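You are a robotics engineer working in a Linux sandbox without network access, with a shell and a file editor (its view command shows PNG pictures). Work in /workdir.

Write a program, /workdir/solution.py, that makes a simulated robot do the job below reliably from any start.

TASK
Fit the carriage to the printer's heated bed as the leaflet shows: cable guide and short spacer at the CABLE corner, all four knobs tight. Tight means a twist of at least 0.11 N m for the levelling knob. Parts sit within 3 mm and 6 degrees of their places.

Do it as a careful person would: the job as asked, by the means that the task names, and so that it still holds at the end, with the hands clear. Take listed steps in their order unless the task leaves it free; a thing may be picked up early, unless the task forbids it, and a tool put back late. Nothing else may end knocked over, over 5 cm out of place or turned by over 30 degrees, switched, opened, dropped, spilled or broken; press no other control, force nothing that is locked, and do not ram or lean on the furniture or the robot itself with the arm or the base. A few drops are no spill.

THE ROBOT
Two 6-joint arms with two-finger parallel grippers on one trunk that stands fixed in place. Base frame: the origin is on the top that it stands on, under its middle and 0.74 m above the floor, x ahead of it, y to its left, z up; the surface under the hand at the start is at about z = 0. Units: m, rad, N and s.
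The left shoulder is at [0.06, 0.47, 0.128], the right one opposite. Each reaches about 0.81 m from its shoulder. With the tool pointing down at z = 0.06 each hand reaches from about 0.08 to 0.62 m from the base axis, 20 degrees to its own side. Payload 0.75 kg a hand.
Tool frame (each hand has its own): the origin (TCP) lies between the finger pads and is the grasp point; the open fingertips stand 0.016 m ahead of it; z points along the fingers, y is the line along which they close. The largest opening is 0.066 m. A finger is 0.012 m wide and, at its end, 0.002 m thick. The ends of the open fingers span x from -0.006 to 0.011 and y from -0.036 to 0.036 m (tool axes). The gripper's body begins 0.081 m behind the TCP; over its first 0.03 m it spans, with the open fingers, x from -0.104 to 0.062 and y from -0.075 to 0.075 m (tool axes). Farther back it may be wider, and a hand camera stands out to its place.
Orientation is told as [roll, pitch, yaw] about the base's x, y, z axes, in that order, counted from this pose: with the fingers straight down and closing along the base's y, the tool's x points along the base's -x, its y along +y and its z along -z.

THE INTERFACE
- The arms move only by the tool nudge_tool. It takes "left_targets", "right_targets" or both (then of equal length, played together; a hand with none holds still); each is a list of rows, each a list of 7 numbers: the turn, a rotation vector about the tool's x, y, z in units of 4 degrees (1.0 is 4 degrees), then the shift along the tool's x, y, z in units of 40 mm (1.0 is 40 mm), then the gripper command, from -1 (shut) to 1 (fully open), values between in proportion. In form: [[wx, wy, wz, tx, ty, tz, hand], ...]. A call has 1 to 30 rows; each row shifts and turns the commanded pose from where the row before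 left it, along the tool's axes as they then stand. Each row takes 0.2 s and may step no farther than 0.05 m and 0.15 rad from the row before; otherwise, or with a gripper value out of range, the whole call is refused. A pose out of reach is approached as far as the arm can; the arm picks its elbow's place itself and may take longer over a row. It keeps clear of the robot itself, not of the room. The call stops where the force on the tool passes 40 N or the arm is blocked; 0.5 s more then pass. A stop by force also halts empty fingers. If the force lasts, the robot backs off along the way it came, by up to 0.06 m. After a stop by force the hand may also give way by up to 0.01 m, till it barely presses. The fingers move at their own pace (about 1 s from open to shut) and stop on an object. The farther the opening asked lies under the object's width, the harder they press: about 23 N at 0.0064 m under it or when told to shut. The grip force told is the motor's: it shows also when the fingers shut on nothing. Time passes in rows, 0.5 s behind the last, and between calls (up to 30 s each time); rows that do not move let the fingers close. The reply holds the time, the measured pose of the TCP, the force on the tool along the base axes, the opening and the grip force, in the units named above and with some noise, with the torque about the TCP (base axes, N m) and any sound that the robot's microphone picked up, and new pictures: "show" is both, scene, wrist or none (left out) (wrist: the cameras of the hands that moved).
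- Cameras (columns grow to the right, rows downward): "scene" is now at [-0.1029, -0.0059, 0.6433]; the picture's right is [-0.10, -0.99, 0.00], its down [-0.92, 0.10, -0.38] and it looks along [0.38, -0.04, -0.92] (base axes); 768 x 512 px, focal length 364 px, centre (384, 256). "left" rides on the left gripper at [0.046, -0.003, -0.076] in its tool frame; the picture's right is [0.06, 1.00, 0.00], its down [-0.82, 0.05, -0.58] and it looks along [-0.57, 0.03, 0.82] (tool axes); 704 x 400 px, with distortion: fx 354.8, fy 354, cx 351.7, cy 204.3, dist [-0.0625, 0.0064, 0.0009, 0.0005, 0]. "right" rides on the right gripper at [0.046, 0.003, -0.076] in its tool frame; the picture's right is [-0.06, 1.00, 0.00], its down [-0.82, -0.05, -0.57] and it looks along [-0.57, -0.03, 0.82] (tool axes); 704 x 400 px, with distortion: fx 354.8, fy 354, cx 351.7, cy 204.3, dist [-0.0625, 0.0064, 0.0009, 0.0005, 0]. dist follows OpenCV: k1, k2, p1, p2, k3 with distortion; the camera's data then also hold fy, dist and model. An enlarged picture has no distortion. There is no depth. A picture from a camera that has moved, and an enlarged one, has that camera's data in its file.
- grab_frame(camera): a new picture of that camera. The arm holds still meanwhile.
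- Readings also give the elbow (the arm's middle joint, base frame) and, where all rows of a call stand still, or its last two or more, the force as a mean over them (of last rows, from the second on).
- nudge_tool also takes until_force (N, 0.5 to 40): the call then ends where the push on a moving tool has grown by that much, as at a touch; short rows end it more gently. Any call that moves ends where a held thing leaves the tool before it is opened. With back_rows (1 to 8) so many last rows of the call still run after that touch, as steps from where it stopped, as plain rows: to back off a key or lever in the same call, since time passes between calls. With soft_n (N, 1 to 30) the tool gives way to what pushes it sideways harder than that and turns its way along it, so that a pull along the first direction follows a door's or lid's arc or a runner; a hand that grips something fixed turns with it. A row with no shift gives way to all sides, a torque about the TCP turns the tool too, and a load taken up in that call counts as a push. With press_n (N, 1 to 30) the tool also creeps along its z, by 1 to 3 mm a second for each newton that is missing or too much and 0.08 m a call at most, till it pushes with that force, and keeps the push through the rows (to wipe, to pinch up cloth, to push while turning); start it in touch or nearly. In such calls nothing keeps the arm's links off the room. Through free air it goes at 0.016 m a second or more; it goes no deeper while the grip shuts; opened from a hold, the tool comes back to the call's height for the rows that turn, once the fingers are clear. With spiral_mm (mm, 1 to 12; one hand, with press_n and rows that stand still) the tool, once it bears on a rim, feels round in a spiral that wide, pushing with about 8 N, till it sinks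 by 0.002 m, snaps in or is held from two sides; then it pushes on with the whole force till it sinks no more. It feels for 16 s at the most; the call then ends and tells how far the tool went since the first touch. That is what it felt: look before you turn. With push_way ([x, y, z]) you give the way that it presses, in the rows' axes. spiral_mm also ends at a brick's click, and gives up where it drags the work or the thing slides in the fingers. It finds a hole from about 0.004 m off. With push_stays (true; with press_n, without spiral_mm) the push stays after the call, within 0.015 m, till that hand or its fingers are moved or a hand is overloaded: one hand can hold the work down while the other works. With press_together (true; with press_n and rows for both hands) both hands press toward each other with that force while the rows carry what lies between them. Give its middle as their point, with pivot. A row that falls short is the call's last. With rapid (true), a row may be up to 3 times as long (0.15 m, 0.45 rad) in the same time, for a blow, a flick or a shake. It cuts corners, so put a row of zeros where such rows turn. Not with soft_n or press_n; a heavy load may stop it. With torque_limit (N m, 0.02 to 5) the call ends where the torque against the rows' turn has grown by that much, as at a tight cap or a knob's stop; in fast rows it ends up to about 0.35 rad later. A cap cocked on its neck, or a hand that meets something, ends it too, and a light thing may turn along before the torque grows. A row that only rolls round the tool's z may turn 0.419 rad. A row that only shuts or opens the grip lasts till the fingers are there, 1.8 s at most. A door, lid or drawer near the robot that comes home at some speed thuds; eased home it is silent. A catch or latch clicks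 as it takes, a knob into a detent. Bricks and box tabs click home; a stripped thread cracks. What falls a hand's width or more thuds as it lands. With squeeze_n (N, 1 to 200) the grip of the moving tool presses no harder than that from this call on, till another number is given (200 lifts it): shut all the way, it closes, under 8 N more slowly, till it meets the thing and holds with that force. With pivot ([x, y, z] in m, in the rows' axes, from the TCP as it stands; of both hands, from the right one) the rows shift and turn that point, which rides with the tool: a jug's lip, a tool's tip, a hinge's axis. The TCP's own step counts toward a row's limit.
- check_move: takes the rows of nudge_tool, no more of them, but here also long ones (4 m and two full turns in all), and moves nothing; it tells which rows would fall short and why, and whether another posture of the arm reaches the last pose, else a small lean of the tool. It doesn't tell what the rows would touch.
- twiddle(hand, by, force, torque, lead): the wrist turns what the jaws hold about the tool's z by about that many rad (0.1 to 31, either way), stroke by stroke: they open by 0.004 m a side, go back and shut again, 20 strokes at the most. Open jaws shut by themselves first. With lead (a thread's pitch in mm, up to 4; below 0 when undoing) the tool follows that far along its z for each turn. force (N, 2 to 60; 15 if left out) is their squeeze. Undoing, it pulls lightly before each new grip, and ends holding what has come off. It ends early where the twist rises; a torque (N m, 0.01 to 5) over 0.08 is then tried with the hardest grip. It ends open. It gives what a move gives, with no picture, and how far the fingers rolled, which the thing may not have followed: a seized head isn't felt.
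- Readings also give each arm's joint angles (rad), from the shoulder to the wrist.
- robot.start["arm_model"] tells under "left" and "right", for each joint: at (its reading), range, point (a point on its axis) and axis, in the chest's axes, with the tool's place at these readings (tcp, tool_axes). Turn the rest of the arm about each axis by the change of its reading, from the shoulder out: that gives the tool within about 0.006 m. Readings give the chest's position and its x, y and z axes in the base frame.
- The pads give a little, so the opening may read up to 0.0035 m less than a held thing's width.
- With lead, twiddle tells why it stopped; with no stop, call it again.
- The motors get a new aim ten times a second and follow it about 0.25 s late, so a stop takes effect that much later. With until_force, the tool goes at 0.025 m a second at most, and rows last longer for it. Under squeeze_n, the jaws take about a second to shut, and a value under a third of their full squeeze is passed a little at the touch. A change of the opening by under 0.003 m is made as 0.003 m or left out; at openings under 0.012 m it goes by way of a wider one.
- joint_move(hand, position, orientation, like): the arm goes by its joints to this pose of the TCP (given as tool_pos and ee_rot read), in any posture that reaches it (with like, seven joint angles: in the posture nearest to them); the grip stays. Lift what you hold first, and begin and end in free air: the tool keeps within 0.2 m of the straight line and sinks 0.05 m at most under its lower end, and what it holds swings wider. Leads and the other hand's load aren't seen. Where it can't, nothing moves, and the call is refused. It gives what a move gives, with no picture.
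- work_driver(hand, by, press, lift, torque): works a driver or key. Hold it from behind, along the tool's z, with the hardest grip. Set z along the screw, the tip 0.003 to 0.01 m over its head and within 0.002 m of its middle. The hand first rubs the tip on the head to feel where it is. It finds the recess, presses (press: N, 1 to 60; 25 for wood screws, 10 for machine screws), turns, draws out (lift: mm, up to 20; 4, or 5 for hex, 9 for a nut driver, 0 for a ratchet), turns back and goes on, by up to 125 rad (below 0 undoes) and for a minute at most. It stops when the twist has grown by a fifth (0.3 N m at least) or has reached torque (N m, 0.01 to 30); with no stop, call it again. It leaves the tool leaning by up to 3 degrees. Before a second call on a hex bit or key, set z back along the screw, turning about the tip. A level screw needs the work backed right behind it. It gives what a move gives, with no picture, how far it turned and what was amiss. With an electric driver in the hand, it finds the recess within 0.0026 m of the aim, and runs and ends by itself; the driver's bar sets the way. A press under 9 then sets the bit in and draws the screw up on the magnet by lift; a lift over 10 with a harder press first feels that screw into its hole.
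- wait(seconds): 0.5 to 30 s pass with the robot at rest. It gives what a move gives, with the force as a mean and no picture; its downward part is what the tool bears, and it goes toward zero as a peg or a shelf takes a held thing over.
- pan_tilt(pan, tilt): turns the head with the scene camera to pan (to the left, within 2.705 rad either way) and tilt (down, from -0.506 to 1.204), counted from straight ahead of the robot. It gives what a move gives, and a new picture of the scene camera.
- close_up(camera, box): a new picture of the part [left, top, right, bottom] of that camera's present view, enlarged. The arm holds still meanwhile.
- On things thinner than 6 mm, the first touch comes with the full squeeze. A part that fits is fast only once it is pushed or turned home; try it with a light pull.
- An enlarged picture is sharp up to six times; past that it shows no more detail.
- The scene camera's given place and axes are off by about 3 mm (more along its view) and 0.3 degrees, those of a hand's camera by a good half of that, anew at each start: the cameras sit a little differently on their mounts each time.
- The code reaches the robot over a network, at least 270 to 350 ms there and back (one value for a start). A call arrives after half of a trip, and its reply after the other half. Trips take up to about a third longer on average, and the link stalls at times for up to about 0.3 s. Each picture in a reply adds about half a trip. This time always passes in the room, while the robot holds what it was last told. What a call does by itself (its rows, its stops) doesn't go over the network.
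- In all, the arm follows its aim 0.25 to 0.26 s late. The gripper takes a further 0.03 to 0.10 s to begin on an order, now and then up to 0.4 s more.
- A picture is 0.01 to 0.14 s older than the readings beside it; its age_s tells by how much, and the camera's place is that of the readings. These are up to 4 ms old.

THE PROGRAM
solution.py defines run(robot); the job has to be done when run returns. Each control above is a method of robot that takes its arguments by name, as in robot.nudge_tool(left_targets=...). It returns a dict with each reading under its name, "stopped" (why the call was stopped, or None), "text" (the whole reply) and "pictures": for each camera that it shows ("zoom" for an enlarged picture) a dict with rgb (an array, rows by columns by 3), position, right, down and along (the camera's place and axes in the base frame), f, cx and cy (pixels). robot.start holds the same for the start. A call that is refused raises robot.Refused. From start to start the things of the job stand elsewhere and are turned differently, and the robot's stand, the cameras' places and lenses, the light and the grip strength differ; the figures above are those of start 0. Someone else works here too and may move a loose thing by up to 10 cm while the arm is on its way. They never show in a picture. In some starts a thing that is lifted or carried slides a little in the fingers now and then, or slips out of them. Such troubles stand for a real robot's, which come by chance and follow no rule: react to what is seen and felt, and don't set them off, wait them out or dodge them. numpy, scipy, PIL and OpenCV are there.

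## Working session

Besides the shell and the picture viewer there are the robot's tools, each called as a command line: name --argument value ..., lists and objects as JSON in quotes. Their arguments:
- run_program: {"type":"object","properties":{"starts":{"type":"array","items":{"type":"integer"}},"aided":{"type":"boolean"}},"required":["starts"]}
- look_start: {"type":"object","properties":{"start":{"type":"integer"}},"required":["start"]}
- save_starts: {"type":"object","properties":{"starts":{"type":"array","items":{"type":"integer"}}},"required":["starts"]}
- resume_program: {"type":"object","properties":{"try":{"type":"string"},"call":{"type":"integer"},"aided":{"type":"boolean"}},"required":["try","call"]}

Start 0 reads:
time_s: 0.0
left_tool_pos: [0.3883, 0.4307, 0.2545]
left_ee_rot: [0.0, 0.01, 0.0]
left_contact_force: [0.0, -0.2, 0.3]
left_moment: [0.0, 0.0, -0.02]
left_width: 0.0659
left_grip_force: 0.0
left_joint angles: [0.119, -0.087, 0.0, 1.583, 0.002, 1.656, 0.119]
left_elbow: [0.0931, 0.466, 0.432]
right_tool_pos: [0.3958, -0.4705, 0.205]
right_ee_rot: [0.002, 0.009, -0.005]
right_contact_force: [0.7, 0.6, 0.2]
right_moment: [0.04, 0.02, 0.0]
right_width: 0.0659
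right_grip_force: 0.2
right_joint angles: [-0.002, -0.068, 0.0, 1.728, 0.002, 1.492, 0.002]
right_elbow: [0.0991, -0.4702, 0.4311]
chest position: [0.0, 0.0, 0.1282]
chest axes: [[1.0, 0.0, 0.0], [0.0, 1.0, 0.0], [0.0, 0.0, 1.0]]
head pan, tilt: [-0.103, 1.18]
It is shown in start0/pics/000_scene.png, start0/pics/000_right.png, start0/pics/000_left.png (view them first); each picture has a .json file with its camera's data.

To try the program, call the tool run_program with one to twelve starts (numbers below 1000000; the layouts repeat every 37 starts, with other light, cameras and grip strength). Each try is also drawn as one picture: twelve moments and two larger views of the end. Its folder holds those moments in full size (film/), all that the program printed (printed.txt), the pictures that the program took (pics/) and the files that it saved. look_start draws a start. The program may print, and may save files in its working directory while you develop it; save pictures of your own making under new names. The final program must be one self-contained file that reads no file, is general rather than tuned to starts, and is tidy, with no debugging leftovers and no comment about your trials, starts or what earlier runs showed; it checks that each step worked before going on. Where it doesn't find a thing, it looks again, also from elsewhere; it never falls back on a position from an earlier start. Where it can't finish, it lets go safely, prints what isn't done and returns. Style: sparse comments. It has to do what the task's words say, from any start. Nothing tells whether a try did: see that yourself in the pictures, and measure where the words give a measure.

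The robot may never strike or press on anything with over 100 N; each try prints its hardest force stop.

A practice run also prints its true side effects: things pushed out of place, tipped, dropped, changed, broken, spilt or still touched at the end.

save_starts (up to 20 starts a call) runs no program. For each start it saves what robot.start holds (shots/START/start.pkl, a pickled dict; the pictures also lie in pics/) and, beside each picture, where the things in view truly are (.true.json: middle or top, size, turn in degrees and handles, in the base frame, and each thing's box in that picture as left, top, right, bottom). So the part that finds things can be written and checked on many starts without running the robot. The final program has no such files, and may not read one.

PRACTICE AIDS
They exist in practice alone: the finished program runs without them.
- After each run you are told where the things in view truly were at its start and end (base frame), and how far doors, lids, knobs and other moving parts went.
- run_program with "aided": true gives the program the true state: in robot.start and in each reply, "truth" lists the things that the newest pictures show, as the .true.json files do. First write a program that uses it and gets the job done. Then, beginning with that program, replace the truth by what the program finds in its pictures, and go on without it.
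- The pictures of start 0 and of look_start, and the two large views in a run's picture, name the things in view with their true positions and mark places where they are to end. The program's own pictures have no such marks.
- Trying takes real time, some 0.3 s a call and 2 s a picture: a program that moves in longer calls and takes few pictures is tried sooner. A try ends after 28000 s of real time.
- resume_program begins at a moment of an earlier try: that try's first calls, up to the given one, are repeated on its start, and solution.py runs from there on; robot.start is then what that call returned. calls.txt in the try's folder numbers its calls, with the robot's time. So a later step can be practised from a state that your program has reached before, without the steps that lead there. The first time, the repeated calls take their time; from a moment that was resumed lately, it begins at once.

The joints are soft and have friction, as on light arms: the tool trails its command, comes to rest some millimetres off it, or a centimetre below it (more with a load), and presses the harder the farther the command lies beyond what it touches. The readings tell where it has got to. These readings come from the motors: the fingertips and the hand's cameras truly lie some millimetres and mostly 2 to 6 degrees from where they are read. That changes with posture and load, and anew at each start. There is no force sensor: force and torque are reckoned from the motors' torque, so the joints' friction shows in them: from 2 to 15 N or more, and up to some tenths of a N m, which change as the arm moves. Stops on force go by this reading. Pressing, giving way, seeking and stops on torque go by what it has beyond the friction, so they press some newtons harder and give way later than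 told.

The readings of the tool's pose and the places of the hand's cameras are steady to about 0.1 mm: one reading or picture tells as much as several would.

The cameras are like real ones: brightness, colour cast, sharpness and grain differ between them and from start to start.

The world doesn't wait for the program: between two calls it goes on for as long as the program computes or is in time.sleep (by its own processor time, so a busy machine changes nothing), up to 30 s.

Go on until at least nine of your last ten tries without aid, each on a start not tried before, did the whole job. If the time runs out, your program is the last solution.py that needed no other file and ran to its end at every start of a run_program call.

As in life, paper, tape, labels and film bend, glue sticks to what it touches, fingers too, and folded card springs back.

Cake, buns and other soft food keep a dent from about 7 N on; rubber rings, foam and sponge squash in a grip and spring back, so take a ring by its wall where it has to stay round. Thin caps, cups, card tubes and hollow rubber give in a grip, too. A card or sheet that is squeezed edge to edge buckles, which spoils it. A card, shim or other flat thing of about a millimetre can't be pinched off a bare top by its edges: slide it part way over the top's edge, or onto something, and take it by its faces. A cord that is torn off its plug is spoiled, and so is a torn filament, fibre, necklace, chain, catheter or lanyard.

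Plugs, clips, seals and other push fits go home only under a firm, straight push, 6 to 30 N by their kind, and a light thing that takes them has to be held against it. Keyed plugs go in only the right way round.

```bash
cd /workdir; ls -laR . | head -60; for f in start0/pics/*.json; do echo $f; cat $f; echo; done; nproc; free -g; python3 -V; pip list 2>/dev/null | head -80
```

```text
.:
total 16
drwxr-xr-x  4 agent agent 4096 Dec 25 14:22 .
drwxr-xr-x 22 root  root  4096 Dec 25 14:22 ..
drwxr-xr-x  2 agent agent 4096 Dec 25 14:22 pics
drwxr-xr-x  3 agent agent 4096 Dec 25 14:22 start0

./pics:
total 8
drwxr-xr-x 2 agent agent 4096 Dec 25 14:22 .
drwxr-xr-x 4 agent agent 4096 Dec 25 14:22 ..

./start0:
total 12
drwxr-xr-x 3 agent agent 4096 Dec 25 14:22 .
drwxr-xr-x 4 agent agent 4096 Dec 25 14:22 ..
drwxr-xr-x 2 agent agent 4096 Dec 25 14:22 pics

./start0/pics:
total 1272
drwxr-xr-x 2 agent agent   4096 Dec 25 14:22 .
drwxr-xr-x 3 agent agent   4096 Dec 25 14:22 ..
-rw-r--r-- 1 agent agent    276 Jan  1  1970 000_left.json
-rw-r--r-- 1 agent agent 336025 Jan  1  1970 000_left.png
-rw-r--r-- 1 agent agent    276 Jan  1  1970 000_right.json
-rw-r--r-- 1 agent agent 402630 Jan  1  1970 000_right.png
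-rw-r--r-- 1 agent agent    201 Jan  1  1970 000_scene.json
-rw-r--r-- 1 agent agent 534640 Jan  1  1970 000_scene.png
start0/pics/000_left.json
{"position": [0.3422, 0.4269, 0.3312], "right": [-0.0601, 0.9982, 0.0006], "down": [0.8221, 0.0492, 0.5672], "along": [0.5662, 0.0345, -0.8236], "f": 354.8, "cx": 351.7, "cy": 204.3, "fy": 354.0, "dist": [-0.0625, 0.0064, 0.0009, 0.0005, 0], "model": "radial", "age_s": 0.045}
start0/pics/000_right.json
{"position": [0.3502, -0.4679, 0.2814], "right": [0.0646, 0.998, 0.0016], "down": [0.8216, -0.054, 0.5676], "along": [0.5665, -0.0354, -0.8233], "f": 354.8, "cx": 351.7, "cy": 204.3, "fy": 354.0, "dist": [-0.0625, 0.0064, 0.0009, 0.0005, 0], "model": "radial", "age_s": 0.024}
start0/pics/000_scene.json
{"position": [-0.1029, -0.0059, 0.6433], "right": [-0.1036, -0.9946, 0.0], "down": [-0.9199, 0.0958, -0.3803], "along": [0.3783, -0.0394, -0.9249], "f": 363.5, "cx": 384.0, "cy": 256.0, "age_s": 0.039}
2
               total        used        free      shared  buff/cache   available
Mem:               3           0           3           0           0           3
Swap:              0           0           0
Python 3.13.15
```

View /workdir/start0/pics/000_scene.png

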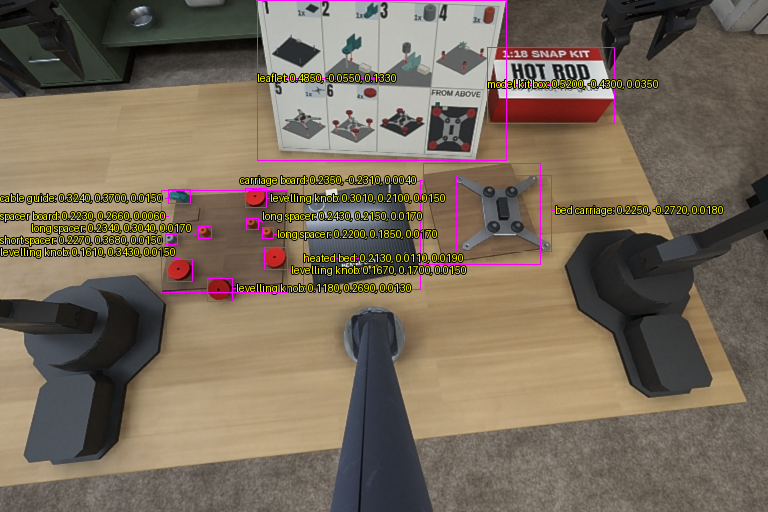

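View /workdir/start0/pics/000_right.png

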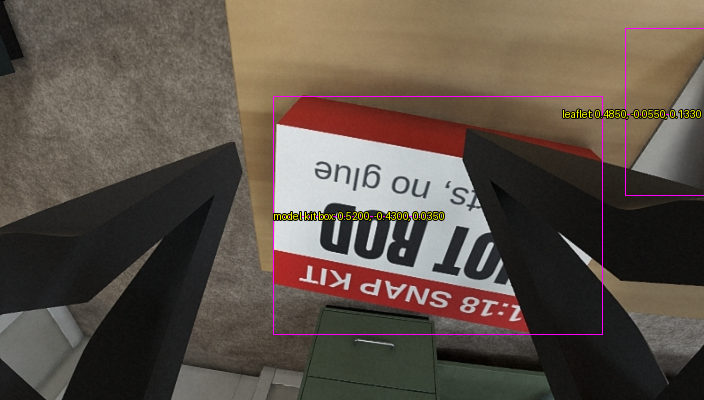

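View /workdir/start0/pics/000_left.png

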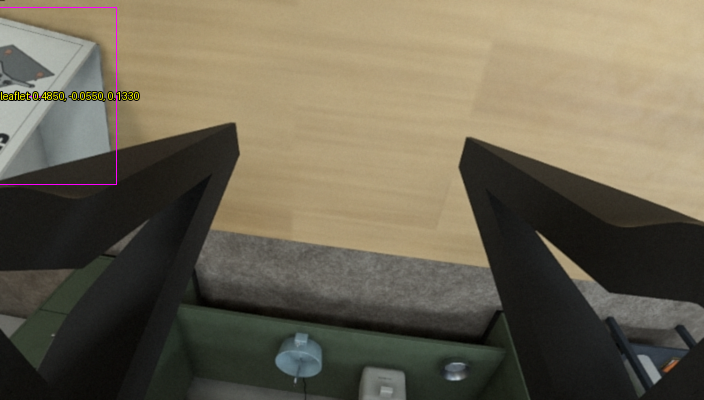

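save_starts --starts '[0,1,2,3,4,5,6,7,8,9,10,11,12,13,14,15,16,17,18,19]'

```text
shots/0: start.pkl, pics/000_scene.true.json, pics/000_right.true.json, pics/000_left.true.json
shots/1: start.pkl, pics/000_scene.true.json, pics/000_right.true.json, pics/000_left.true.json
shots/2: start.pkl, pics/000_scene.true.json, pics/000_right.true.json, pics/000_left.true.json
shots/3: start.pkl, pics/000_scene.true.json, pics/000_right.true.json, pics/000_left.true.json
shots/4: start.pkl, pics/000_scene.true.json, pics/000_right.true.json, pics/000_left.true.json
shots/5: start.pkl, pics/000_scene.true.json, pics/000_right.true.json, pics/000_left.true.json
shots/6: start.pkl, pics/000_scene.true.json, pics/000_right.true.json, pics/000_left.true.json
shots/7: start.pkl, pics/000_scene.true.json, pics/000_right.true.json, pics/000_left.true.json
shots/8: start.pkl, pics/000_scene.true.json, pics/000_right.true.json, pics/000_left.true.json
shots/9: start.pkl, pics/000_scene.true.json, pics/000_right.true.json, pics/000_left.true.json
shots/10: start.pkl, pics/000_scene.true.json, pics/000_right.true.json, pics/000_left.true.json
shots/11: start.pkl, pics/000_scene.true.json, pics/000_right.true.json, pics/000_left.true.json
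shots/12: start.pkl, pics/000_scene.true.json, pics/000_right.true.json, pics/000_left.true.json
shots/13: start.pkl, pics/000_scene.true.json, pics/000_right.true.json, pics/000_left.true.json
shots/14: start.pkl, pics/000_scene.true.json, pics/000_right.true.json, pics/000_left.true.json
shots/15: start.pkl, pics/000_scene.true.json, pics/000_right.true.json, pics/000_left.true.json
shots/16: start.pkl, pics/000_scene.true.json, pics/000_right.true.json, pics/000_left.true.json
shots/17: start.pkl, pics/000_scene.true.json, pics/000_right.true.json, pics/000_left.true.json
shots/18: start.pkl, pics/000_scene.true.json, pics/000_right.true.json, pics/000_left.true.json
shots/19: start.pkl, pics/000_scene.true.json, pics/000_right.true.json, pics/000_left.true.json
```

```bash
cd /workdir; cat > solution.py <<'EOF'
import numpy as np
from PIL import Image
def run(robot):
    print({k:v for k,v in robot.start.items() if k not in ('pictures',)})
    for i,box in enumerate([[250,0,510,170],[255,0,385,85],[380,0,510,85],[265,80,395,165],[380,80,510,165],[290,165,440,300],[150,170,300,310],[420,150,570,280]]):
        r=robot.close_up(camera='scene',box=box)
        p=r['pictures']['zoom']
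        print({k:v for k,v in p.items() if k!='rgb'}, p['rgb'].shape)
    print(r['text'])
    print(dir(robot))
EOF
```

```text
(no output)
```

run_program --starts '[0]' --aided true

```text
start 0: the program ran to its end; ended at 4 s after 8 calls; force stops 0; side effects: none; picture: runs/002_start0/film.png
truly, at the start (base frame, m): heated bed middle [0.213, 0.011, 0.019], turned -85.0 degrees; cable guide middle [0.324, 0.37, 0.015], turned 154.0 degrees; short spacer middle [0.227, 0.368, 0.015], turned 112.0 degrees; long spacer middle [0.234, 0.304, 0.017], turned -79.0 degrees; long spacer middle [0.243, 0.215, 0.017], turned -1.0 degrees; long spacer middle [0.22, 0.185, 0.017], turned -92.0 degrees; bed carriage middle [0.225, -0.272, 0.018], turned 85.0 degrees; levelling knob middle [0.161, 0.343, 0.015], turned -92.0 degrees; levelling knob middle [0.118, 0.269, 0.013], turned 28.0 degrees; levelling knob middle [0.167, 0.17, 0.015], turned 112.0 degrees; levelling knob middle [0.301, 0.21, 0.015], turned 15.0 degrees; model kit box middle [0.52, -0.43, 0.035], turned -96.0 degrees; spacer board middle [0.223, 0.266, 0.006], turned -92.0 degrees; carriage board middle [0.235, -0.231, 0.004], turned -87.0 degrees; leaflet middle [0.485, -0.055, 0.133], turned -99.0 degrees
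truly, at the end (base frame, m): heated bed middle [0.213, 0.011, 0.019], turned -85.0 degrees; cable guide middle [0.324, 0.37, 0.015], turned 154.0 degrees; short spacer middle [0.227, 0.368, 0.015], turned 112.0 degrees; long spacer middle [0.234, 0.304, 0.017], turned -79.0 degrees; long spacer middle [0.243, 0.215, 0.017], turned -1.0 degrees; long spacer middle [0.22, 0.185, 0.017], turned -92.0 degrees; bed carriage middle [0.225, -0.272, 0.018], turned 85.0 degrees; levelling knob middle [0.161, 0.343, 0.015], turned -92.0 degrees; levelling knob middle [0.118, 0.269, 0.013], turned 28.0 degrees; levelling knob middle [0.167, 0.17, 0.015], turned 112.0 degrees; levelling knob middle [0.301, 0.21, 0.015], turned 15.0 degrees; model kit box middle [0.52, -0.43, 0.035], turned -96.0 degrees; spacer board middle [0.223, 0.266, 0.006], turned -92.0 degrees; carriage board middle [0.235, -0.231, 0.004], turned -87.0 degrees; leaflet middle [0.485, -0.055, 0.133], turned -99.0 degrees
0.1029, -0.0059,  0.6433]), 'right': array([-0.1036, -0.9946,  0.    ]), 'down': array([-0.9199,  0.0958, -0.3803]), 'along': array([ 0.3783, -0.0394, -0.9249]), 'f': 1073.7, 'cx': 395.8, 'cy': 756.2, 'age_s': 0.049} (512, 768, 3)
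{'position': array([-0.1029, -0.0059,  0.6433]), 'right': array([-0.1036, -0.9946,  0.    ]), 'down': array([-0.9199,  0.0958, -0.3803]), 'along': array([ 0.3783, -0.0394, -0.9249]), 'f': 2147.3, 'cx': 762.1, 'cy': 1512.4, 'age_s': 0.026} (512, 768, 3)
{'position': array([-0.1029, -0.0059,  0.6433]), 'right': array([-0.1036, -0.9946,  0.    ]), 'down': array([-0.9199,  0.0958, -0.3803]), 'along': array([ 0.3783, -0.0394, -0.9249]), 'f': 2147.3, 'cx': 23.6, 'cy': 1512.4, 'age_s': 0.047} (512, 768, 3)
{'position': array([-0.1029, -0.0059,  0.6433]), 'right': array([-0.1036, -0.9946,  0.    ]), 'down': array([-0.9199,  0.0958, -0.3803]), 'along': array([ 0.3783, -0.0394, -0.9249]), 'f': 2147.3, 'cx': 703.0, 'cy': 1044.7, 'age_s': 0.034} (512, 768, 3)
{'position': array([-0.1029, -0.0059,  0.6433]), 'right': array([-0.1036, -0.9946,  0.    ]), 'down': array([-0.9199,  0.0958, -0.3803]), 'along': array([ 0.3783, -0.0394, -0.9249]), 'f': 2147.3, 'cx': 23.6, 'cy': 1044.7, 'age_s': 0.031} (512, 768, 3)
{'position': array([-0.1029, -0.0059,  0.6433]), 'right': array([-0.1036, -0.9946,  0.    ]), 'down': array([-0.9199,  0.0958, -0.3803]), 'along': array([ 0.3783, -0.0394, -0.9249]), 'f': 1378.5, 'cx': 456.1, 'cy': 345.1, 'age_s': 0.052} (512, 768, 3)
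{'position': array([-0.1029, -0.0059,  0.6433]), 'right': array([-0.1036, -0.9946,  0.    ]), 'down': array([-0.9199,  0.0958, -0.3803]), 'along': array([ 0.3783, -0.0394, -0.9249]), 'f': 1329.3, 'cx': 965.5, 'cy': 314.5, 'age_s': 0.029} (512, 768, 3)
{'position': array([-0.1029, -0.0059,  0.6433]), 'right': array([-0.1036, -0.9946,  0.    ]), 'down': array([-0.9199,  0.0958, -0.3803]), 'along': array([ 0.3783, -0.0394, -0.9249]), 'f': 1431.6, 'cx': -53.2, 'cy': 417.5, 'age_s': 0.027} (512, 768, 3)
3.94 times; it has an f, cx and cy of its own
['Refused', '__class__', '__delattr__', '__dict__', '__dir__', '__doc__', '__eq__', '__firstlineno__', '__format__', '__ge__', '__getattr__', '__getattribute__', '__getstate__', '__gt__', '__hash__', '__init__', '__init_subclass__', '__le__', '__lt__', '__module__', '__ne__', '__new__', '__reduce__', '__reduce_ex__', '__repr__', '__setattr__', '__sizeof__', '__static_attributes__', '__str__', '__subclasshook__', '__weakref__', '_answer', '_n', 'start']
```

```bash
cd /workdir; ls -R runs | head -50; cat runs/002_start0/printed.txt | head -c 9000; echo; cat shots/0/pics/000_scene.true.json
```

```text
runs:
002_start0

runs/002_start0:
calls.txt
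film
film.png
pics
printed.txt
solution.py

runs/002_start0/film:
00_0s.png
01_0s.png
02_0s.png
03_0s.png
04_0s.png
05_0s.png
06_4s.png
07_4s.png
08_4s.png
09_4s.png
10_4s.png
11_4s.png

runs/002_start0/pics:
000_left.json
000_left.png
000_right.json
000_right.png
000_scene.json
000_scene.png
001_zoom.json
001_zoom.png
002_zoom.json
002_zoom.png
003_zoom.json
003_zoom.png
004_zoom.json
004_zoom.png
005_zoom.json
005_zoom.png
006_zoom.json
006_zoom.png
007_zoom.json
007_zoom.png
008_zoom.json
008_zoom.png
{'stopped': None, 'text': 'time_s: 0.0\nleft_tool_pos: [0.3883, 0.4307, 0.2545]\nleft_ee_rot: [0.0, 0.01, 0.0]\nleft_contact_force: [0.0, -0.2, 0.3]\nleft_moment: [0.0, 0.0, -0.02]\nleft_width: 0.0659\nleft_grip_force: 0.0\nleft_joint angles: [0.119, -0.087, 0.0, 1.583, 0.002, 1.656, 0.119]\nleft_elbow: [0.0931, 0.466, 0.432]\nright_tool_pos: [0.3958, -0.4705, 0.205]\nright_ee_rot: [0.002, 0.009, -0.005]\nright_contact_force: [0.7, 0.6, 0.2]\nright_moment: [0.04, 0.02, 0.0]\nright_width: 0.0659\nright_grip_force: 0.2\nright_joint angles: [-0.002, -0.068, 0.0, 1.728, 0.002, 1.492, 0.002]\nright_elbow: [0.0991, -0.4702, 0.4311]\nchest position: [0.0, 0.0, 0.1282]\nchest axes: [[1.0, 0.0, 0.0], [0.0, 1.0, 0.0], [0.0, 0.0, 1.0]]\nhead pan, tilt: [-0.103, 1.18]', 'time_s': 0.0, 'left_tool_pos': [0.3883, 0.4307, 0.2545], 'left_ee_rot': [0.0, 0.01, 0.0], 'left_contact_force': [0.0, -0.2, 0.3], 'left_moment': [0.0, 0.0, -0.02], 'left_width': 0.0659, 'left_grip_force': 0.0, 'left_joint angles': [0.119, -0.087, 0.0, 1.583, 0.002, 1.656, 0.119], 'left_elbow': [0.0931, 0.466, 0.432], 'right_tool_pos': [0.3958, -0.4705, 0.205], 'right_ee_rot': [0.002, 0.009, -0.005], 'right_contact_force': [0.7, 0.6, 0.2], 'right_moment': [0.04, 0.02, 0.0], 'right_width': 0.0659, 'right_grip_force':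 0.2, 'right_joint angles': [-0.002, -0.068, 0.0, 1.728, 0.002, 1.492, 0.002], 'right_elbow': [0.0991, -0.4702, 0.4311], 'chest position': [0.0, 0.0, 0.1282], 'chest axes': [[1.0, 0.0, 0.0], [0.0, 1.0, 0.0], [0.0, 0.0, 1.0]], 'head pan, tilt': [-0.103, 1.18], 'truth': [{'name': 'heated bed', 'centre': [0.213, 0.011, 0.019], 'size': [0.2, 0.2, 0.038], 'yaw': -85.0, 'tilt': 0, 'foot_top_z': [0.0, 0.038]}, {'name': 'cable guide', 'centre': [0.324, 0.37, 0.015], 'size': [0.018, 0.049, 0.019], 'yaw': 154.0, 'tilt': 16, 'foot_top_z': [-0.001, 0.03]}, {'name': 'short spacer', 'centre': [0.227, 0.368, 0.015], 'size': [0.016, 0.015, 0.014], 'yaw': 112.0, 'tilt': 0, 'foot_top_z': [0.008, 0.022]}, {'name': 'long spacer', 'centre': [0.234, 0.304, 0.017], 'size': [0.016, 0.015, 0.018], 'yaw': -79.0, 'tilt': 0, 'foot_top_z': [0.008, 0.026]}, {'name': 'long spacer', 'centre': [0.243, 0.215, 0.017], 'size': [0.016, 0.015, 0.018], 'yaw': -1.0, 'tilt': 0, 'foot_top_z': [0.008, 0.026]}, {'name': 'long spacer', 'centre': [0.22, 0.185, 0.017], 'size': [0.016, 0.015, 0.018], 'yaw': -92.0, 'tilt': 0, 'foot_top_z': [0.008, 0.026]}, {'name': 'bed carriage', 'centre': [0.225, -0.272, 0.018], 'size': [0.168, 0.168, 0.02], 'yaw': 85.0, 'tilt': 0, 'foot_top_z': [0.008, 0.028]}, {'name': 'levelling knob', 'centre': [0.161, 0.343, 0.015], 'size': [0.04, 0.04, 0.014], 'yaw': -92.0, 'tilt': 0, 'foot_top_z': [0.008, 0.022]}, {'name': 'levelling knob', 'centre': [0.118, 0.269, 0.013], 'size': [0.04, 0.04, 0.014], 'yaw': 28.0, 'tilt': 32, 'foot_top_z': [-0.007, 0.033]}, {'name': 'levelling knob', 'centre': [0.167, 0.17, 0.015], 'size': [0.04, 0.04, 0.014], 'yaw': 112.0, 'tilt': 0, 'foot_top_z': [0.008, 0.022]}, {'name': 'levelling knob', 'centre': [0.301, 0.21, 0.015], 'size': [0.04, 0.04, 0.014], 'yaw': 15.0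, 'tilt': 0, 'foot_top_z': [0.008, 0.022]}, {'name': 'model kit box', 'centre': [0.52, -0.43, 0.035], 'size': [0.24, 0.15, 0.07], 'yaw': -96.0, 'tilt': 0, 'foot_top_z': [0.0, 0.07]}, {'name': 'spacer board', 'centre': [0.223, 0.266, 0.006], 'size': [0.22, 0.2, 0.012], 'yaw': -92.0, 'tilt': 0, 'foot_top_z': [0.0, 0.012]}, {'name': 'carriage board', 'centre': [0.235, -0.231, 0.004], 'size': [0.19, 0.2, 0.008], 'yaw': -87.0, 'tilt': 0, 'foot_top_z': [0.0, 0.008]}, {'name': 'leaflet', 'centre': [0.485, -0.055, 0.133], 'size': [0.42, 0.193, 0.265], 'yaw': -99.0, 'tilt': 0, 'foot_top_z': [0.0, 0.265]}], 'arm_model': {'left': {'at': [0.11886, -0.08674, 0.0, 1.58389, 0.00175, 1.65544, 0.11798], 'range': [[-3.05433, 3.05433], [-1.81514, 1.22173], [0.0, 0.0], [0.03491, 3.10669], [-3.05433, 3.05433], [-1.8326, 2.19911], [-3.05433, 3.05433]], 'point': [[0.06, 0.47, -0.048], [0.06, 0.47, 0.0], [0.06, 0.47, 0.0], [0.0931, 0.466, 0.3041], [0.2911, 0.4424, 0.3188], [0.3902, 0.4306, 0.3262], [0.389, 0.4305, 0.2214]], 'axis': [[0.0, 0.0, -1.0], [0.1186, 0.9929, 0.0], [0.0, 0.0, 0.0], [0.1186, 0.9929, 0.0], [-0.9902, 0.1183, -0.0736], [0.1188, 0.9929, -0.0017], [0.0111, 0.0003, 0.9999]], 'slides': [False, False, False, False, False, False, False], 'tcp': [0.388, 0.4305, 0.1264], 'tool_axes': [[-0.9999, 0.0003, 0.0103], [0.0003, 1.0, -0.0003], [-0.0103, -0.0003, -0.9999]]}, 'right': {'at': [-0.00227, -0.06807, 0.0, 1.72823, 0.00192, 1.49173, 0.00244], 'range': [[-3.05433, 3.05433], [-1.81514, 1.22173], [0.0, 0.0], [0.03491, 3.10669], [-3.05433, 3.05433], [-1.8326, 2.19911], [-3.05433, 3.05433]], 'point': [[0.06, -0.47, -0.048], [0.06, -0.47, 0.0], [0.06, -0.47, 0.0], [0.099, -0.4701, 0.3034], [0.2982, -0.4705, 0.2856], [0.3978, -0.4708, 0.2766], [0.3967, -0.4706, 0.1719]], 'axis': [[0.0, 0.0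, 1.0], [0.0022, 1.0, 0.0], [0.0, 0.0, 0.0], [0.0022, 1.0, 0.0], [0.996, -0.0022, -0.0892], [0.0024, 1.0, 0.002], [-0.0102, 0.002, -0.9999]], 'slides': [False, False, False, False, False, False, False], 'tcp': [0.3958, -0.4704, 0.0769], 'tool_axes': [[-0.9999, 0.0057, 0.0094], [0.0057, 1.0, 0.0019], [-0.0094, 0.002, -1.0]]}}}
{'position': array([-0.1029, -0.0059,  0.6433]), 'right': array([-0.1036, -0.9946,  0.    ]), 'down': array([-0.9199,  0.0958, -0.3803]), 'along': array([ 0.3783, -0.0394, -0.9249]), 'f': 1073.7, 'cx': 395.8, 'cy': 756.2, 'age_s': 0.049} (512, 768, 3)
{'position': array([-0.1029, -0.0059,  0.6433]), 'right': array([-0.1036, -0.9946,  0.    ]), 'down': array([-0.9199,  0.0958, -0.3803]), 'along': array([ 0.3783, -0.0394, -0.9249]), 'f': 2147.3, 'cx': 762.1, 'cy': 1512.4, 'age_s': 0.026} (512, 768, 3)
{'position': array([-0.1029, -0.0059,  0.6433]), 'right': array([-0.1036, -0.9946,  0.    ]), 'down': array([-0.9199,  0.0958, -0.3803]), 'along': array([ 0.3783, -0.0394, -0.9249]), 'f': 2147.3, 'cx': 23.6, 'cy': 1512.4, 'age_s': 0.047} (512, 768, 3)
{'position': array([-0.1029, -0.0059,  0.6433]), 'right': array([-0.1036, -0.9946,  0.    ]), 'down': array([-0.9199,  0.0958, -0.3803]), 'along': array([ 0.3783, -0.0394, -0.9249]), 'f': 2147.3, 'cx': 703.0, 'cy': 1044.7, 'age_s': 0.034} (512, 768, 3)
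{'position': array([-0.1029, -0.0059,  0.6433]), 'right': array([-0.1036, -0.9946,  0.    ]), 'down': array([-0.9199,  0.0958, -0.3803]), 'along': array([ 0.3783, -0.0394, -0.9249]), 'f': 2147.3, 'cx': 23.6, 'cy': 1044.7, 'age_s': 0.031} (512, 768, 3)
{'position': array([-0.1029, -0.0059,  0.6433]), 'right': array([-0.1036, -0.9946,  0.    ]), 'down': array([-0.9199,  0.0958, -0.3803]), 'along': array([ 0.3783, -0.0394, -0.9249]), 'f': 1378.5, 'cx': 456.1, 'cy': 345.1, 'age_s': 0.052} (512, 768, 3)
{'position': array([-0.1029, -0.0059,  0.6433]), 'right': array([-0.1036, -0.9946,  0.    ]), 'down': array([-0.9199,  0.0958, -0.3803]), 'along': array([ 0.3783, -0.0394, -0.9249]), 'f': 1329.3, 'cx': 965.5, 'cy': 314.5, 'age_s': 0.029} (512, 768, 3)
{'position': array([-0.1029, -0.0059,  0.6433]), 'right': array([-0.1036, -0.9946,  0.    ]), 'down': array([-0.9199,  0.0958, -0.3803]), 'along': array([ 0.3783, -0.0394, -0.9249]), 'f': 1431.6, 'cx': -53.2, 'cy': 417.5, 'age_s': 0.027} (512, 768, 3)
3.94 times; it has an f, cx and cy of its own
['Refused', '__class__', '__delattr__', '__dict__', '__dir__', '__doc__', '__eq__', '__firstlineno__', '__format__', '__ge__', '__getattr__', '__getattribute__', '__getstate__', '__gt__', '__hash__', '__init__', '__init_subclass__', '__le__', '__lt__', '__module__', '__ne__', '__new__', '__reduce__', '__reduce_ex__', '__repr__', '__setattr__', '__sizeof__', '__static_attributes__', '__str__', '__subclasshook__', '__weakref__', '_answer', '_n', 'start']

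{"time_s": 0.0, "things": [{"name": "heated bed", "centre": [0.213, 0.011, 0.019], "size": [0.2, 0.2, 0.038], "yaw": -85.0, "tilt": 0, "foot_top_z": [0.0, 0.038], "box": [303, 181, 420, 289]}, {"name": "cable guide", "centre": [0.324, 0.37, 0.015], "size": [0.018, 0.049, 0.019], "yaw": 154.0, "tilt": 16, "foot_top_z": [-0.001, 0.03], "box": [168, 189, 190, 203]}, {"name": "short spacer", "centre": [0.227, 0.368, 0.015], "size": [0.016, 0.015, 0.014], "yaw": 112.0, "tilt": 0, "foot_top_z": [0.008, 0.022], "box": [165, 234, 177, 244]}, {"name": "long spacer", "centre": [0.234, 0.304, 0.017], "size": [0.016, 0.015, 0.018], "yaw": -79.0, "tilt": 0, "foot_top_z": [0.008, 0.026], "box": [198, 226, 211, 238]}, {"name": "long spacer", "centre": [0.243, 0.215, 0.017], "size": [0.016, 0.015, 0.018], "yaw": -1.0, "tilt": 0, "foot_top_z": [0.008, 0.026], "box": [246, 218, 258, 229]}, {"name": "long spacer", "centre": [0.22, 0.185, 0.017], "size": [0.016, 0.015, 0.018], "yaw": -92.0, "tilt": 0, "foot_top_z": [0.008, 0.026], "box": [262, 227, 273, 238]}, {"name": "bed carriage", "centre": [0.225, -0.272, 0.018], "size": [0.168, 0.168, 0.02], "yaw": 85.0, "tilt": 0, "foot_top_z": [0.008, 0.028], "box": [456, 175, 551, 251]}, {"name": "levelling knob", "centre": [0.161, 0.343, 0.015], "size": [0.04, 0.04, 0.014], "yaw": -92.0, "tilt": 0, "foot_top_z": [0.008, 0.022], "box": [167, 259, 192, 281]}, {"name": "levelling knob", "centre": [0.118, 0.269, 0.013], "size": [0.04, 0.04, 0.014], "yaw": 28.0, "tilt": 32, "foot_top_z": [-0.007, 0.033], "box": [207, 278, 232, 301]}, {"name": "levelling knob", "centre": [0.167, 0.17, 0.015], "size": [0.04, 0.04, 0.014], "yaw": 112.0, "tilt": 0, "foot_top_z": [0.008, 0.022], "box": [264, 247, 287, 269]}, {"name": "levelling knob", "centre": [0.301, 0.21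, 0.015], "size": [0.04, 0.04, 0.014], "yaw": 15.0, "tilt": 0, "foot_top_z": [0.008, 0.022], "box": [245, 188, 266, 207]}, {"name": "model kit box", "centre": [0.52, -0.43, 0.035], "size": [0.24, 0.15, 0.07], "yaw": -96.0, "tilt": 0, "foot_top_z": [0.0, 0.07], "box": [487, 47, 614, 123]}, {"name": "spacer board", "centre": [0.223, 0.266, 0.006], "size": [0.22, 0.2, 0.012], "yaw": -92.0, "tilt": 0, "foot_top_z": [0.0, 0.012], "box": [161, 190, 287, 292]}, {"name": "carriage board", "centre": [0.235, -0.231, 0.004], "size": [0.19, 0.2, 0.008], "yaw": -87.0, "tilt": 0, "foot_top_z": [0.0, 0.008], "box": [423, 163, 540, 264]}, {"name": "leaflet", "centre": [0.485, -0.055, 0.133], "size": [0.42, 0.193, 0.265], "yaw": -99.0, "tilt": 0, "foot_top_z": [0.0, 0.265], "box": [257, 0, 506, 160]}]}
```

View /workdir/runs/002_start0/pics/001_zoom.png

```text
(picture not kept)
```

View /workdir/runs/002_start0/pics/002_zoom.png

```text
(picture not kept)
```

View /workdir/runs/002_start0/pics/003_zoom.png

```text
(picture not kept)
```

View /workdir/runs/002_start0/pics/004_zoom.png

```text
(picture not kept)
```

View /workdir/runs/002_start0/pics/005_zoom.png

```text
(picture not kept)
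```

View /workdir/runs/002_start0/pics/006_zoom.png

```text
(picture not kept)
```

View /workdir/runs/002_start0/pics/007_zoom.png

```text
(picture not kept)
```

View /workdir/runs/002_start0/pics/008_zoom.png

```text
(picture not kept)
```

View /workdir/runs/002_start0/film.png

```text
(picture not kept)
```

```bash
cd /workdir; python3 - <<'EOF'
import json,pickle
for s in range(20):
    t=json.load(open(f'shots/{s}/pics/000_scene.true.json'))
    st=pickle.load(open(f'shots/{s}/start.pkl','rb'))
    print('---',s, st['left_tool_pos'],st['right_tool_pos'],st['head pan, tilt'],st['pictures']['scene']['position'], st['arm_model']['left']['point'][0],st['chest position'])
    for o in t['things']:
        print('   ',o['name'],o['centre'],o['size'] if o['name'] in('heated bed','bed carriage','leaflet') or 'board' in o['name'] or s==0 else '',o['yaw'],o['tilt'] or '') if s<4 or o['name'] in ('heated bed','bed carriage','cable guide') or o['tilt'] else None
EOF
python3 - <<'EOF'
from PIL import Image
import numpy as np
for k in range(2):
    W=Image.new('RGB',(768*2+0,300*5))
    for i in range(10):
        im=Image.open(f'/workdir/shots/{k*10+i}/pics/000_scene.png').crop((0,50,768,350))
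        W.paste(im,((i%2)*768,(i//2)*300))
    W.save(f'/workdir/pics/m{k}.png')
EOF
```

```text
--- 0 [0.3883, 0.4307, 0.2545] [0.3958, -0.4705, 0.205] [-0.103, 1.18] [-0.1029 -0.0059  0.6433] [0.06, 0.47, -0.048] [0.0, 0.0, 0.1282]
    heated bed [0.213, 0.011, 0.019] [0.2, 0.2, 0.038] -85.0 
    cable guide [0.324, 0.37, 0.015] [0.018, 0.049, 0.019] 154.0 16
    short spacer [0.227, 0.368, 0.015] [0.016, 0.015, 0.014] 112.0 
    long spacer [0.234, 0.304, 0.017] [0.016, 0.015, 0.018] -79.0 
    long spacer [0.243, 0.215, 0.017] [0.016, 0.015, 0.018] -1.0 
    long spacer [0.22, 0.185, 0.017] [0.016, 0.015, 0.018] -92.0 
    bed carriage [0.225, -0.272, 0.018] [0.168, 0.168, 0.02] 85.0 
    levelling knob [0.161, 0.343, 0.015] [0.04, 0.04, 0.014] -92.0 
    levelling knob [0.118, 0.269, 0.013] [0.04, 0.04, 0.014] 28.0 32
    levelling knob [0.167, 0.17, 0.015] [0.04, 0.04, 0.014] 112.0 
    levelling knob [0.301, 0.21, 0.015] [0.04, 0.04, 0.014] 15.0 
    model kit box [0.52, -0.43, 0.035] [0.24, 0.15, 0.07] -96.0 
    spacer board [0.223, 0.266, 0.006] [0.22, 0.2, 0.012] -92.0 
    carriage board [0.235, -0.231, 0.004] [0.19, 0.2, 0.008] -87.0 
    leaflet [0.485, -0.055, 0.133] [0.42, 0.193, 0.265] -99.0 
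--- 1 [0.2742, 0.3638, 0.3287] [0.3958, -0.4701, 0.2048] [-0.147, 1.189] [-0.1038 -0.0083  0.6429] [0.06, 0.47, -0.048] [-0.0001, -0.0, 0.128]
    heated bed [0.305, 0.029, 0.019] [0.2, 0.2, 0.038] -85.0 
    cable guide [0.378, 0.375, 0.014]  75.0 18
    short spacer [0.277, 0.366, 0.015]  -90.0 
    long spacer [0.277, 0.314, 0.017]  -90.0 
    long spacer [0.259, 0.279, 0.017]  6.0 
    long spacer [0.277, 0.21, 0.017]  -90.0 
    bed carriage [0.235, -0.251, 0.018] [0.168, 0.168, 0.02] -113.0 
    levelling knob [0.064, 0.321, 0.007]  134.0 
    levelling knob [0.206, 0.326, 0.015]  83.0 
    levelling knob [0.114, 0.227, 0.007]  -72.0 
    levelling knob [0.337, 0.286, 0.015]  71.0 
    model kit box [0.57, -0.43, 0.035]  -96.0 
    spacer board [0.277, 0.291, 0.006] [0.22, 0.2, 0.012] -90.0 
    carriage board [0.281, -0.229, 0.004] [0.19, 0.2, 0.008] -85.0 
--- 2 [0.3435, 0.3062, 0.2817] [0.2898, -0.0084, 0.2064] [-0.38, 1.201] [-0.1081 -0.0208  0.6421] [0.06, 0.47, -0.048] [0.0002, 0.0001, 0.128]
    heated bed [0.244, -0.032, 0.019] [0.2, 0.2, 0.038] -91.0 
    cable guide [0.293, 0.285, 0.018]  -90.0 
    short spacer [0.192, 0.289, 0.015]  121.0 
    long spacer [0.23, 0.238, 0.017]  -90.0 
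    long spacer [0.203, 0.191, 0.017]  -180.0 
    long spacer [0.231, 0.151, 0.017]  22.0 
    bed carriage [0.228, -0.269, 0.018] [0.168, 0.168, 0.02] -103.0 
    levelling knob [0.047, 0.199, 0.007]  163.0 
    levelling knob [0.151, 0.229, 0.015]  145.0 
    levelling knob [0.164, 0.129, 0.015]  -111.0 
    levelling knob [0.31, 0.202, 0.015]  36.0 
    leaflet [0.496, -0.073, 0.133] [0.42, 0.193, 0.265] -96.0 
    spacer board [0.23, 0.215, 0.006] [0.22, 0.2, 0.012] -90.0 
    carriage board [0.228, -0.269, 0.004] [0.19, 0.2, 0.008] -103.0 
--- 3 [0.2716, 0.3192, 0.3312] [0.2901, 0.0071, 0.206] [0.108, 1.201] [-0.1044  0.006   0.6421] [0.06, 0.47, -0.048] [-0.0, 0.0001, 0.128]
    heated bed [0.243, 0.022, 0.019] [0.2, 0.2, 0.038] -93.0 
    cable guide [0.299, 0.342, 0.018]  -95.0 
    short spacer [0.236, 0.353, 0.015]  -95.0 
    long spacer [0.21, 0.309, 0.017]  105.0 
    long spacer [0.241, 0.243, 0.017]  -50.0 
    long spacer [0.255, 0.168, 0.017]  -28.0 
    bed carriage [0.225, -0.296, 0.018] [0.168, 0.168, 0.02] 120.0 
    levelling knob [-0.021, 0.223, 0.007]  43.0 
    levelling knob [0.076, 0.229, 0.007]  101.0 
    levelling knob [0.173, 0.205, 0.015]  -71.0 
    levelling knob [0.288, 0.209, 0.015]  -95.0 
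    leaflet [0.483, -0.061, 0.133] [0.42, 0.193, 0.265] -91.0 
    spacer board [0.23, 0.278, 0.006] [0.22, 0.2, 0.012] -95.0 
    carriage board [0.212, -0.266, 0.004] [0.19, 0.2, 0.008] -86.0 
--- 4 [0.3573, 0.2187, 0.2347] [0.3349, -0.1162, 0.2492] [-0.262, 1.148] [-0.1023 -0.0154  0.6451] [0.06, 0.47, -0.048] [-0.0002, -0.0, 0.1282]
    heated bed [0.325, -0.08, 0.019] [0.2, 0.2, 0.038] -90.0 
    cable guide [0.378, 0.274, 0.016]  -35.0 24
    bed carriage [0.268, -0.334, 0.018] [0.168, 0.168, 0.02] 177.0 
    levelling knob [0.22, 0.184, 0.009]  123.0 14
--- 5 [0.3294, 0.3776, 0.2645] [0.2897, 0.0137, 0.2065] [0.187, 0.96] [-0.0891  0.0133  0.6576] [0.06, 0.47, -0.048] [0.0001, 0.0001, 0.128]
    heated bed [0.29, 0.057, 0.019] [0.2, 0.2, 0.038] -84.0 
    cable guide [0.329, 0.446, 0.012]  -157.0 17
    bed carriage [0.256, -0.22, 0.018] [0.168, 0.168, 0.02] -77.0 
--- 6 [0.397, 0.2951, 0.2091] [0.2836, -0.0607, 0.2384] [-0.166, 0.946] [-0.088  -0.0121  0.6587] [0.06, 0.47, -0.048] [0.0001, 0.0, 0.128]
    heated bed [0.284, -0.047, 0.019] [0.2, 0.2, 0.038] -92.0 
    cable guide [0.352, 0.306, 0.016]  5.0 7
    bed carriage [0.294, -0.294, 0.018] [0.168, 0.168, 0.02] -104.0 
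--- 7 [0.3433, 0.3178, 0.2461] [0.2817, -0.07, 0.2716] [-0.063, 0.923] [-0.0859 -0.0047  0.6603] [0.06, 0.47, -0.048] [-0.0001, 0.0002, 0.1281]
    heated bed [0.277, -0.035, 0.019] [0.2, 0.2, 0.038] -89.0 
    cable guide [0.373, 0.347, 0.011]  -140.0 27
    bed carriage [0.267, -0.311, 0.018] [0.168, 0.168, 0.02] -20.0 
    levelling knob [0.166, 0.131, 0.008]  -70.0 11
--- 8 [0.3418, 0.4717, 0.2543] [0.2897, 0.0067, 0.2059] [-0.047, 1.201] [-0.1042 -0.0027  0.6421] [0.06, 0.47, -0.048] [-0.0001, 0.0001, 0.128]
    heated bed [0.231, 0.005, 0.019] [0.2, 0.2, 0.038] -93.0 
    cable guide [0.303, 0.352, 0.018]  -154.0 
    bed carriage [0.194, -0.277, 0.018] [0.168, 0.168, 0.02] -20.0 
    levelling knob [0.122, 0.277, 0.012]  26.0 27
--- 9 [0.3291, 0.2592, 0.2672] [0.3517, -0.0407, 0.207] [-0.211, 1.056] [-0.0953 -0.0139  0.651 ] [0.06, 0.47, -0.048] [0.0, 0.0, 0.1279]
    heated bed [0.308, -0.026, 0.019] [0.2, 0.2, 0.038] -88.0 
    cable guide [0.378, 0.28, 0.016]  138.0 11
    bed carriage [0.311, -0.334, 0.018] [0.168, 0.168, 0.02] 17.0 
    levelling knob [0.167, 0.218, 0.008]  66.0 13
--- 10 [0.3721, 0.1916, 0.209] [0.3817, -0.1714, 0.2095] [-0.122, 1.028] [-0.0926 -0.0084  0.6528] [0.06, 0.47, -0.048] [0.0001, -0.0001, 0.128]
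    heated bed [0.309, -0.084, 0.019] [0.2, 0.2, 0.038] 1.0 
    cable guide [0.394, 0.235, 0.018]  -90.0 
    bed carriage [0.304, -0.367, 0.018] [0.168, 0.168, 0.02] 9.0 
--- 11 [0.3506, 0.2288, 0.2523] [0.2863, -0.0476, 0.2614] [-0.304, 1.117] [-0.1008 -0.0184  0.6471] [0.06, 0.47, -0.048] [0.0, -0.0001, 0.1279]
    heated bed [0.274, -0.044, 0.019] [0.2, 0.2, 0.038] -90.0 
    cable guide [0.363, 0.271, 0.018]  -100.0 
    bed carriage [0.218, -0.301, 0.018] [0.168, 0.168, 0.02] 148.0 
    levelling knob [0.168, 0.144, 0.012]  -172.0 30
--- 12 [0.3164, 0.4219, 0.3146] [0.2895, 0.0024, 0.2068] [-0.072, 1.201] [-0.1042 -0.004   0.6422] [0.06, 0.47, -0.048] [-0.0, 0.0002, 0.1279]
    heated bed [0.222, 0.016, 0.019] [0.2, 0.2, 0.038] -84.0 
    cable guide [0.294, 0.335, 0.018]  -90.0 
    bed carriage [0.215, -0.251, 0.018] [0.168, 0.168, 0.02] -49.0 
--- 13 [0.3816, 0.3997, 0.2772] [0.3964, -0.4703, 0.2049] [0.26, 1.021] [-0.094   0.0176  0.6533] [0.06, 0.47, -0.048] [-0.0, 0.0, 0.128]
    heated bed [0.226, 0.023, 0.019] [0.2, 0.2, 0.038] -90.0 
    cable guide [0.284, 0.317, 0.018]  116.0 
    bed carriage [0.246, -0.196, 0.018] [0.168, 0.168, 0.02] 95.0 
--- 14 [0.3768, 0.1816, 0.2092] [0.3354, -0.1143, 0.2095] [-0.183, 1.117] [-0.0992 -0.0112  0.647 ] [0.06, 0.47, -0.048] [-0.0001, -0.0001, 0.1279]
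    heated bed [0.324, -0.086, 0.019] [0.2, 0.2, 0.038] 169.0 
    cable guide [0.42, 0.264, 0.016]  -25.0 7
    bed carriage [0.353, -0.38, 0.018] [0.168, 0.168, 0.02] -84.0 
--- 15 [0.3361, 0.4428, 0.2826] [0.3958, -0.4699, 0.2043] [-0.199, 1.183] [-0.1039 -0.0113  0.6431] [0.06, 0.47, -0.048] [-0.0, 0.0001, 0.128]
    heated bed [0.216, 0.001, 0.019] [0.2, 0.2, 0.038] -87.0 
    cable guide [0.323, 0.316, 0.016]  36.0 7
    bed carriage [0.194, -0.263, 0.018] [0.168, 0.168, 0.02] 16.0 
--- 16 [0.341, 0.3045, 0.2839] [0.3503, -0.0535, 0.2063] [-0.204, 1.201] [-0.1052 -0.0113  0.6422] [0.06, 0.47, -0.048] [0.0, 0.0001, 0.1282]
    heated bed [0.275, -0.03, 0.019] [0.2, 0.2, 0.038] -90.0 
    cable guide [0.38, 0.252, 0.015]  134.0 12
    bed carriage [0.283, -0.242, 0.018] [0.168, 0.168, 0.02] -173.0 
--- 17 [0.3463, 0.3938, 0.2689] [0.2898, -0.0099, 0.2065] [-0.138, 1.201] [-0.1046 -0.0077  0.6421] [0.06, 0.47, -0.048] [0.0001, 0.0001, 0.1279]
    heated bed [0.22, -0.023, 0.019] [0.2, 0.2, 0.038] -85.0 
    cable guide [0.303, 0.267, 0.018]  127.0 
    bed carriage [0.194, -0.294, 0.018] [0.168, 0.168, 0.02] 135.0 
--- 18 [0.3549, 0.2928, 0.2353] [0.2889, -0.0165, 0.2069] [-0.124, 1.016] [-0.0919 -0.0086  0.6536] [0.06, 0.47, -0.048] [0.0, -0.0001, 0.128]
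    heated bed [0.349, 0.011, 0.019] [0.2, 0.2, 0.038] -92.0 
    cable guide [0.41, 0.364, 0.016]  -143.0 8
    bed carriage [0.305, -0.266, 0.018] [0.168, 0.168, 0.02] 147.0 
--- 19 [0.3498, 0.4634, 0.3235] [0.3958, -0.4696, 0.2046] [-0.096, 1.201] [-0.1043 -0.0054  0.6422] [0.06, 0.47, -0.048] [0.0, 0.0, 0.1281]
    heated bed [0.218, 0.005, 0.019] [0.2, 0.2, 0.038] -1.0 
    cable guide [0.259, 0.377, 0.014]  -151.0 20
    bed carriage [0.236, -0.267, 0.018] [0.168, 0.168, 0.02] 133.0 
```

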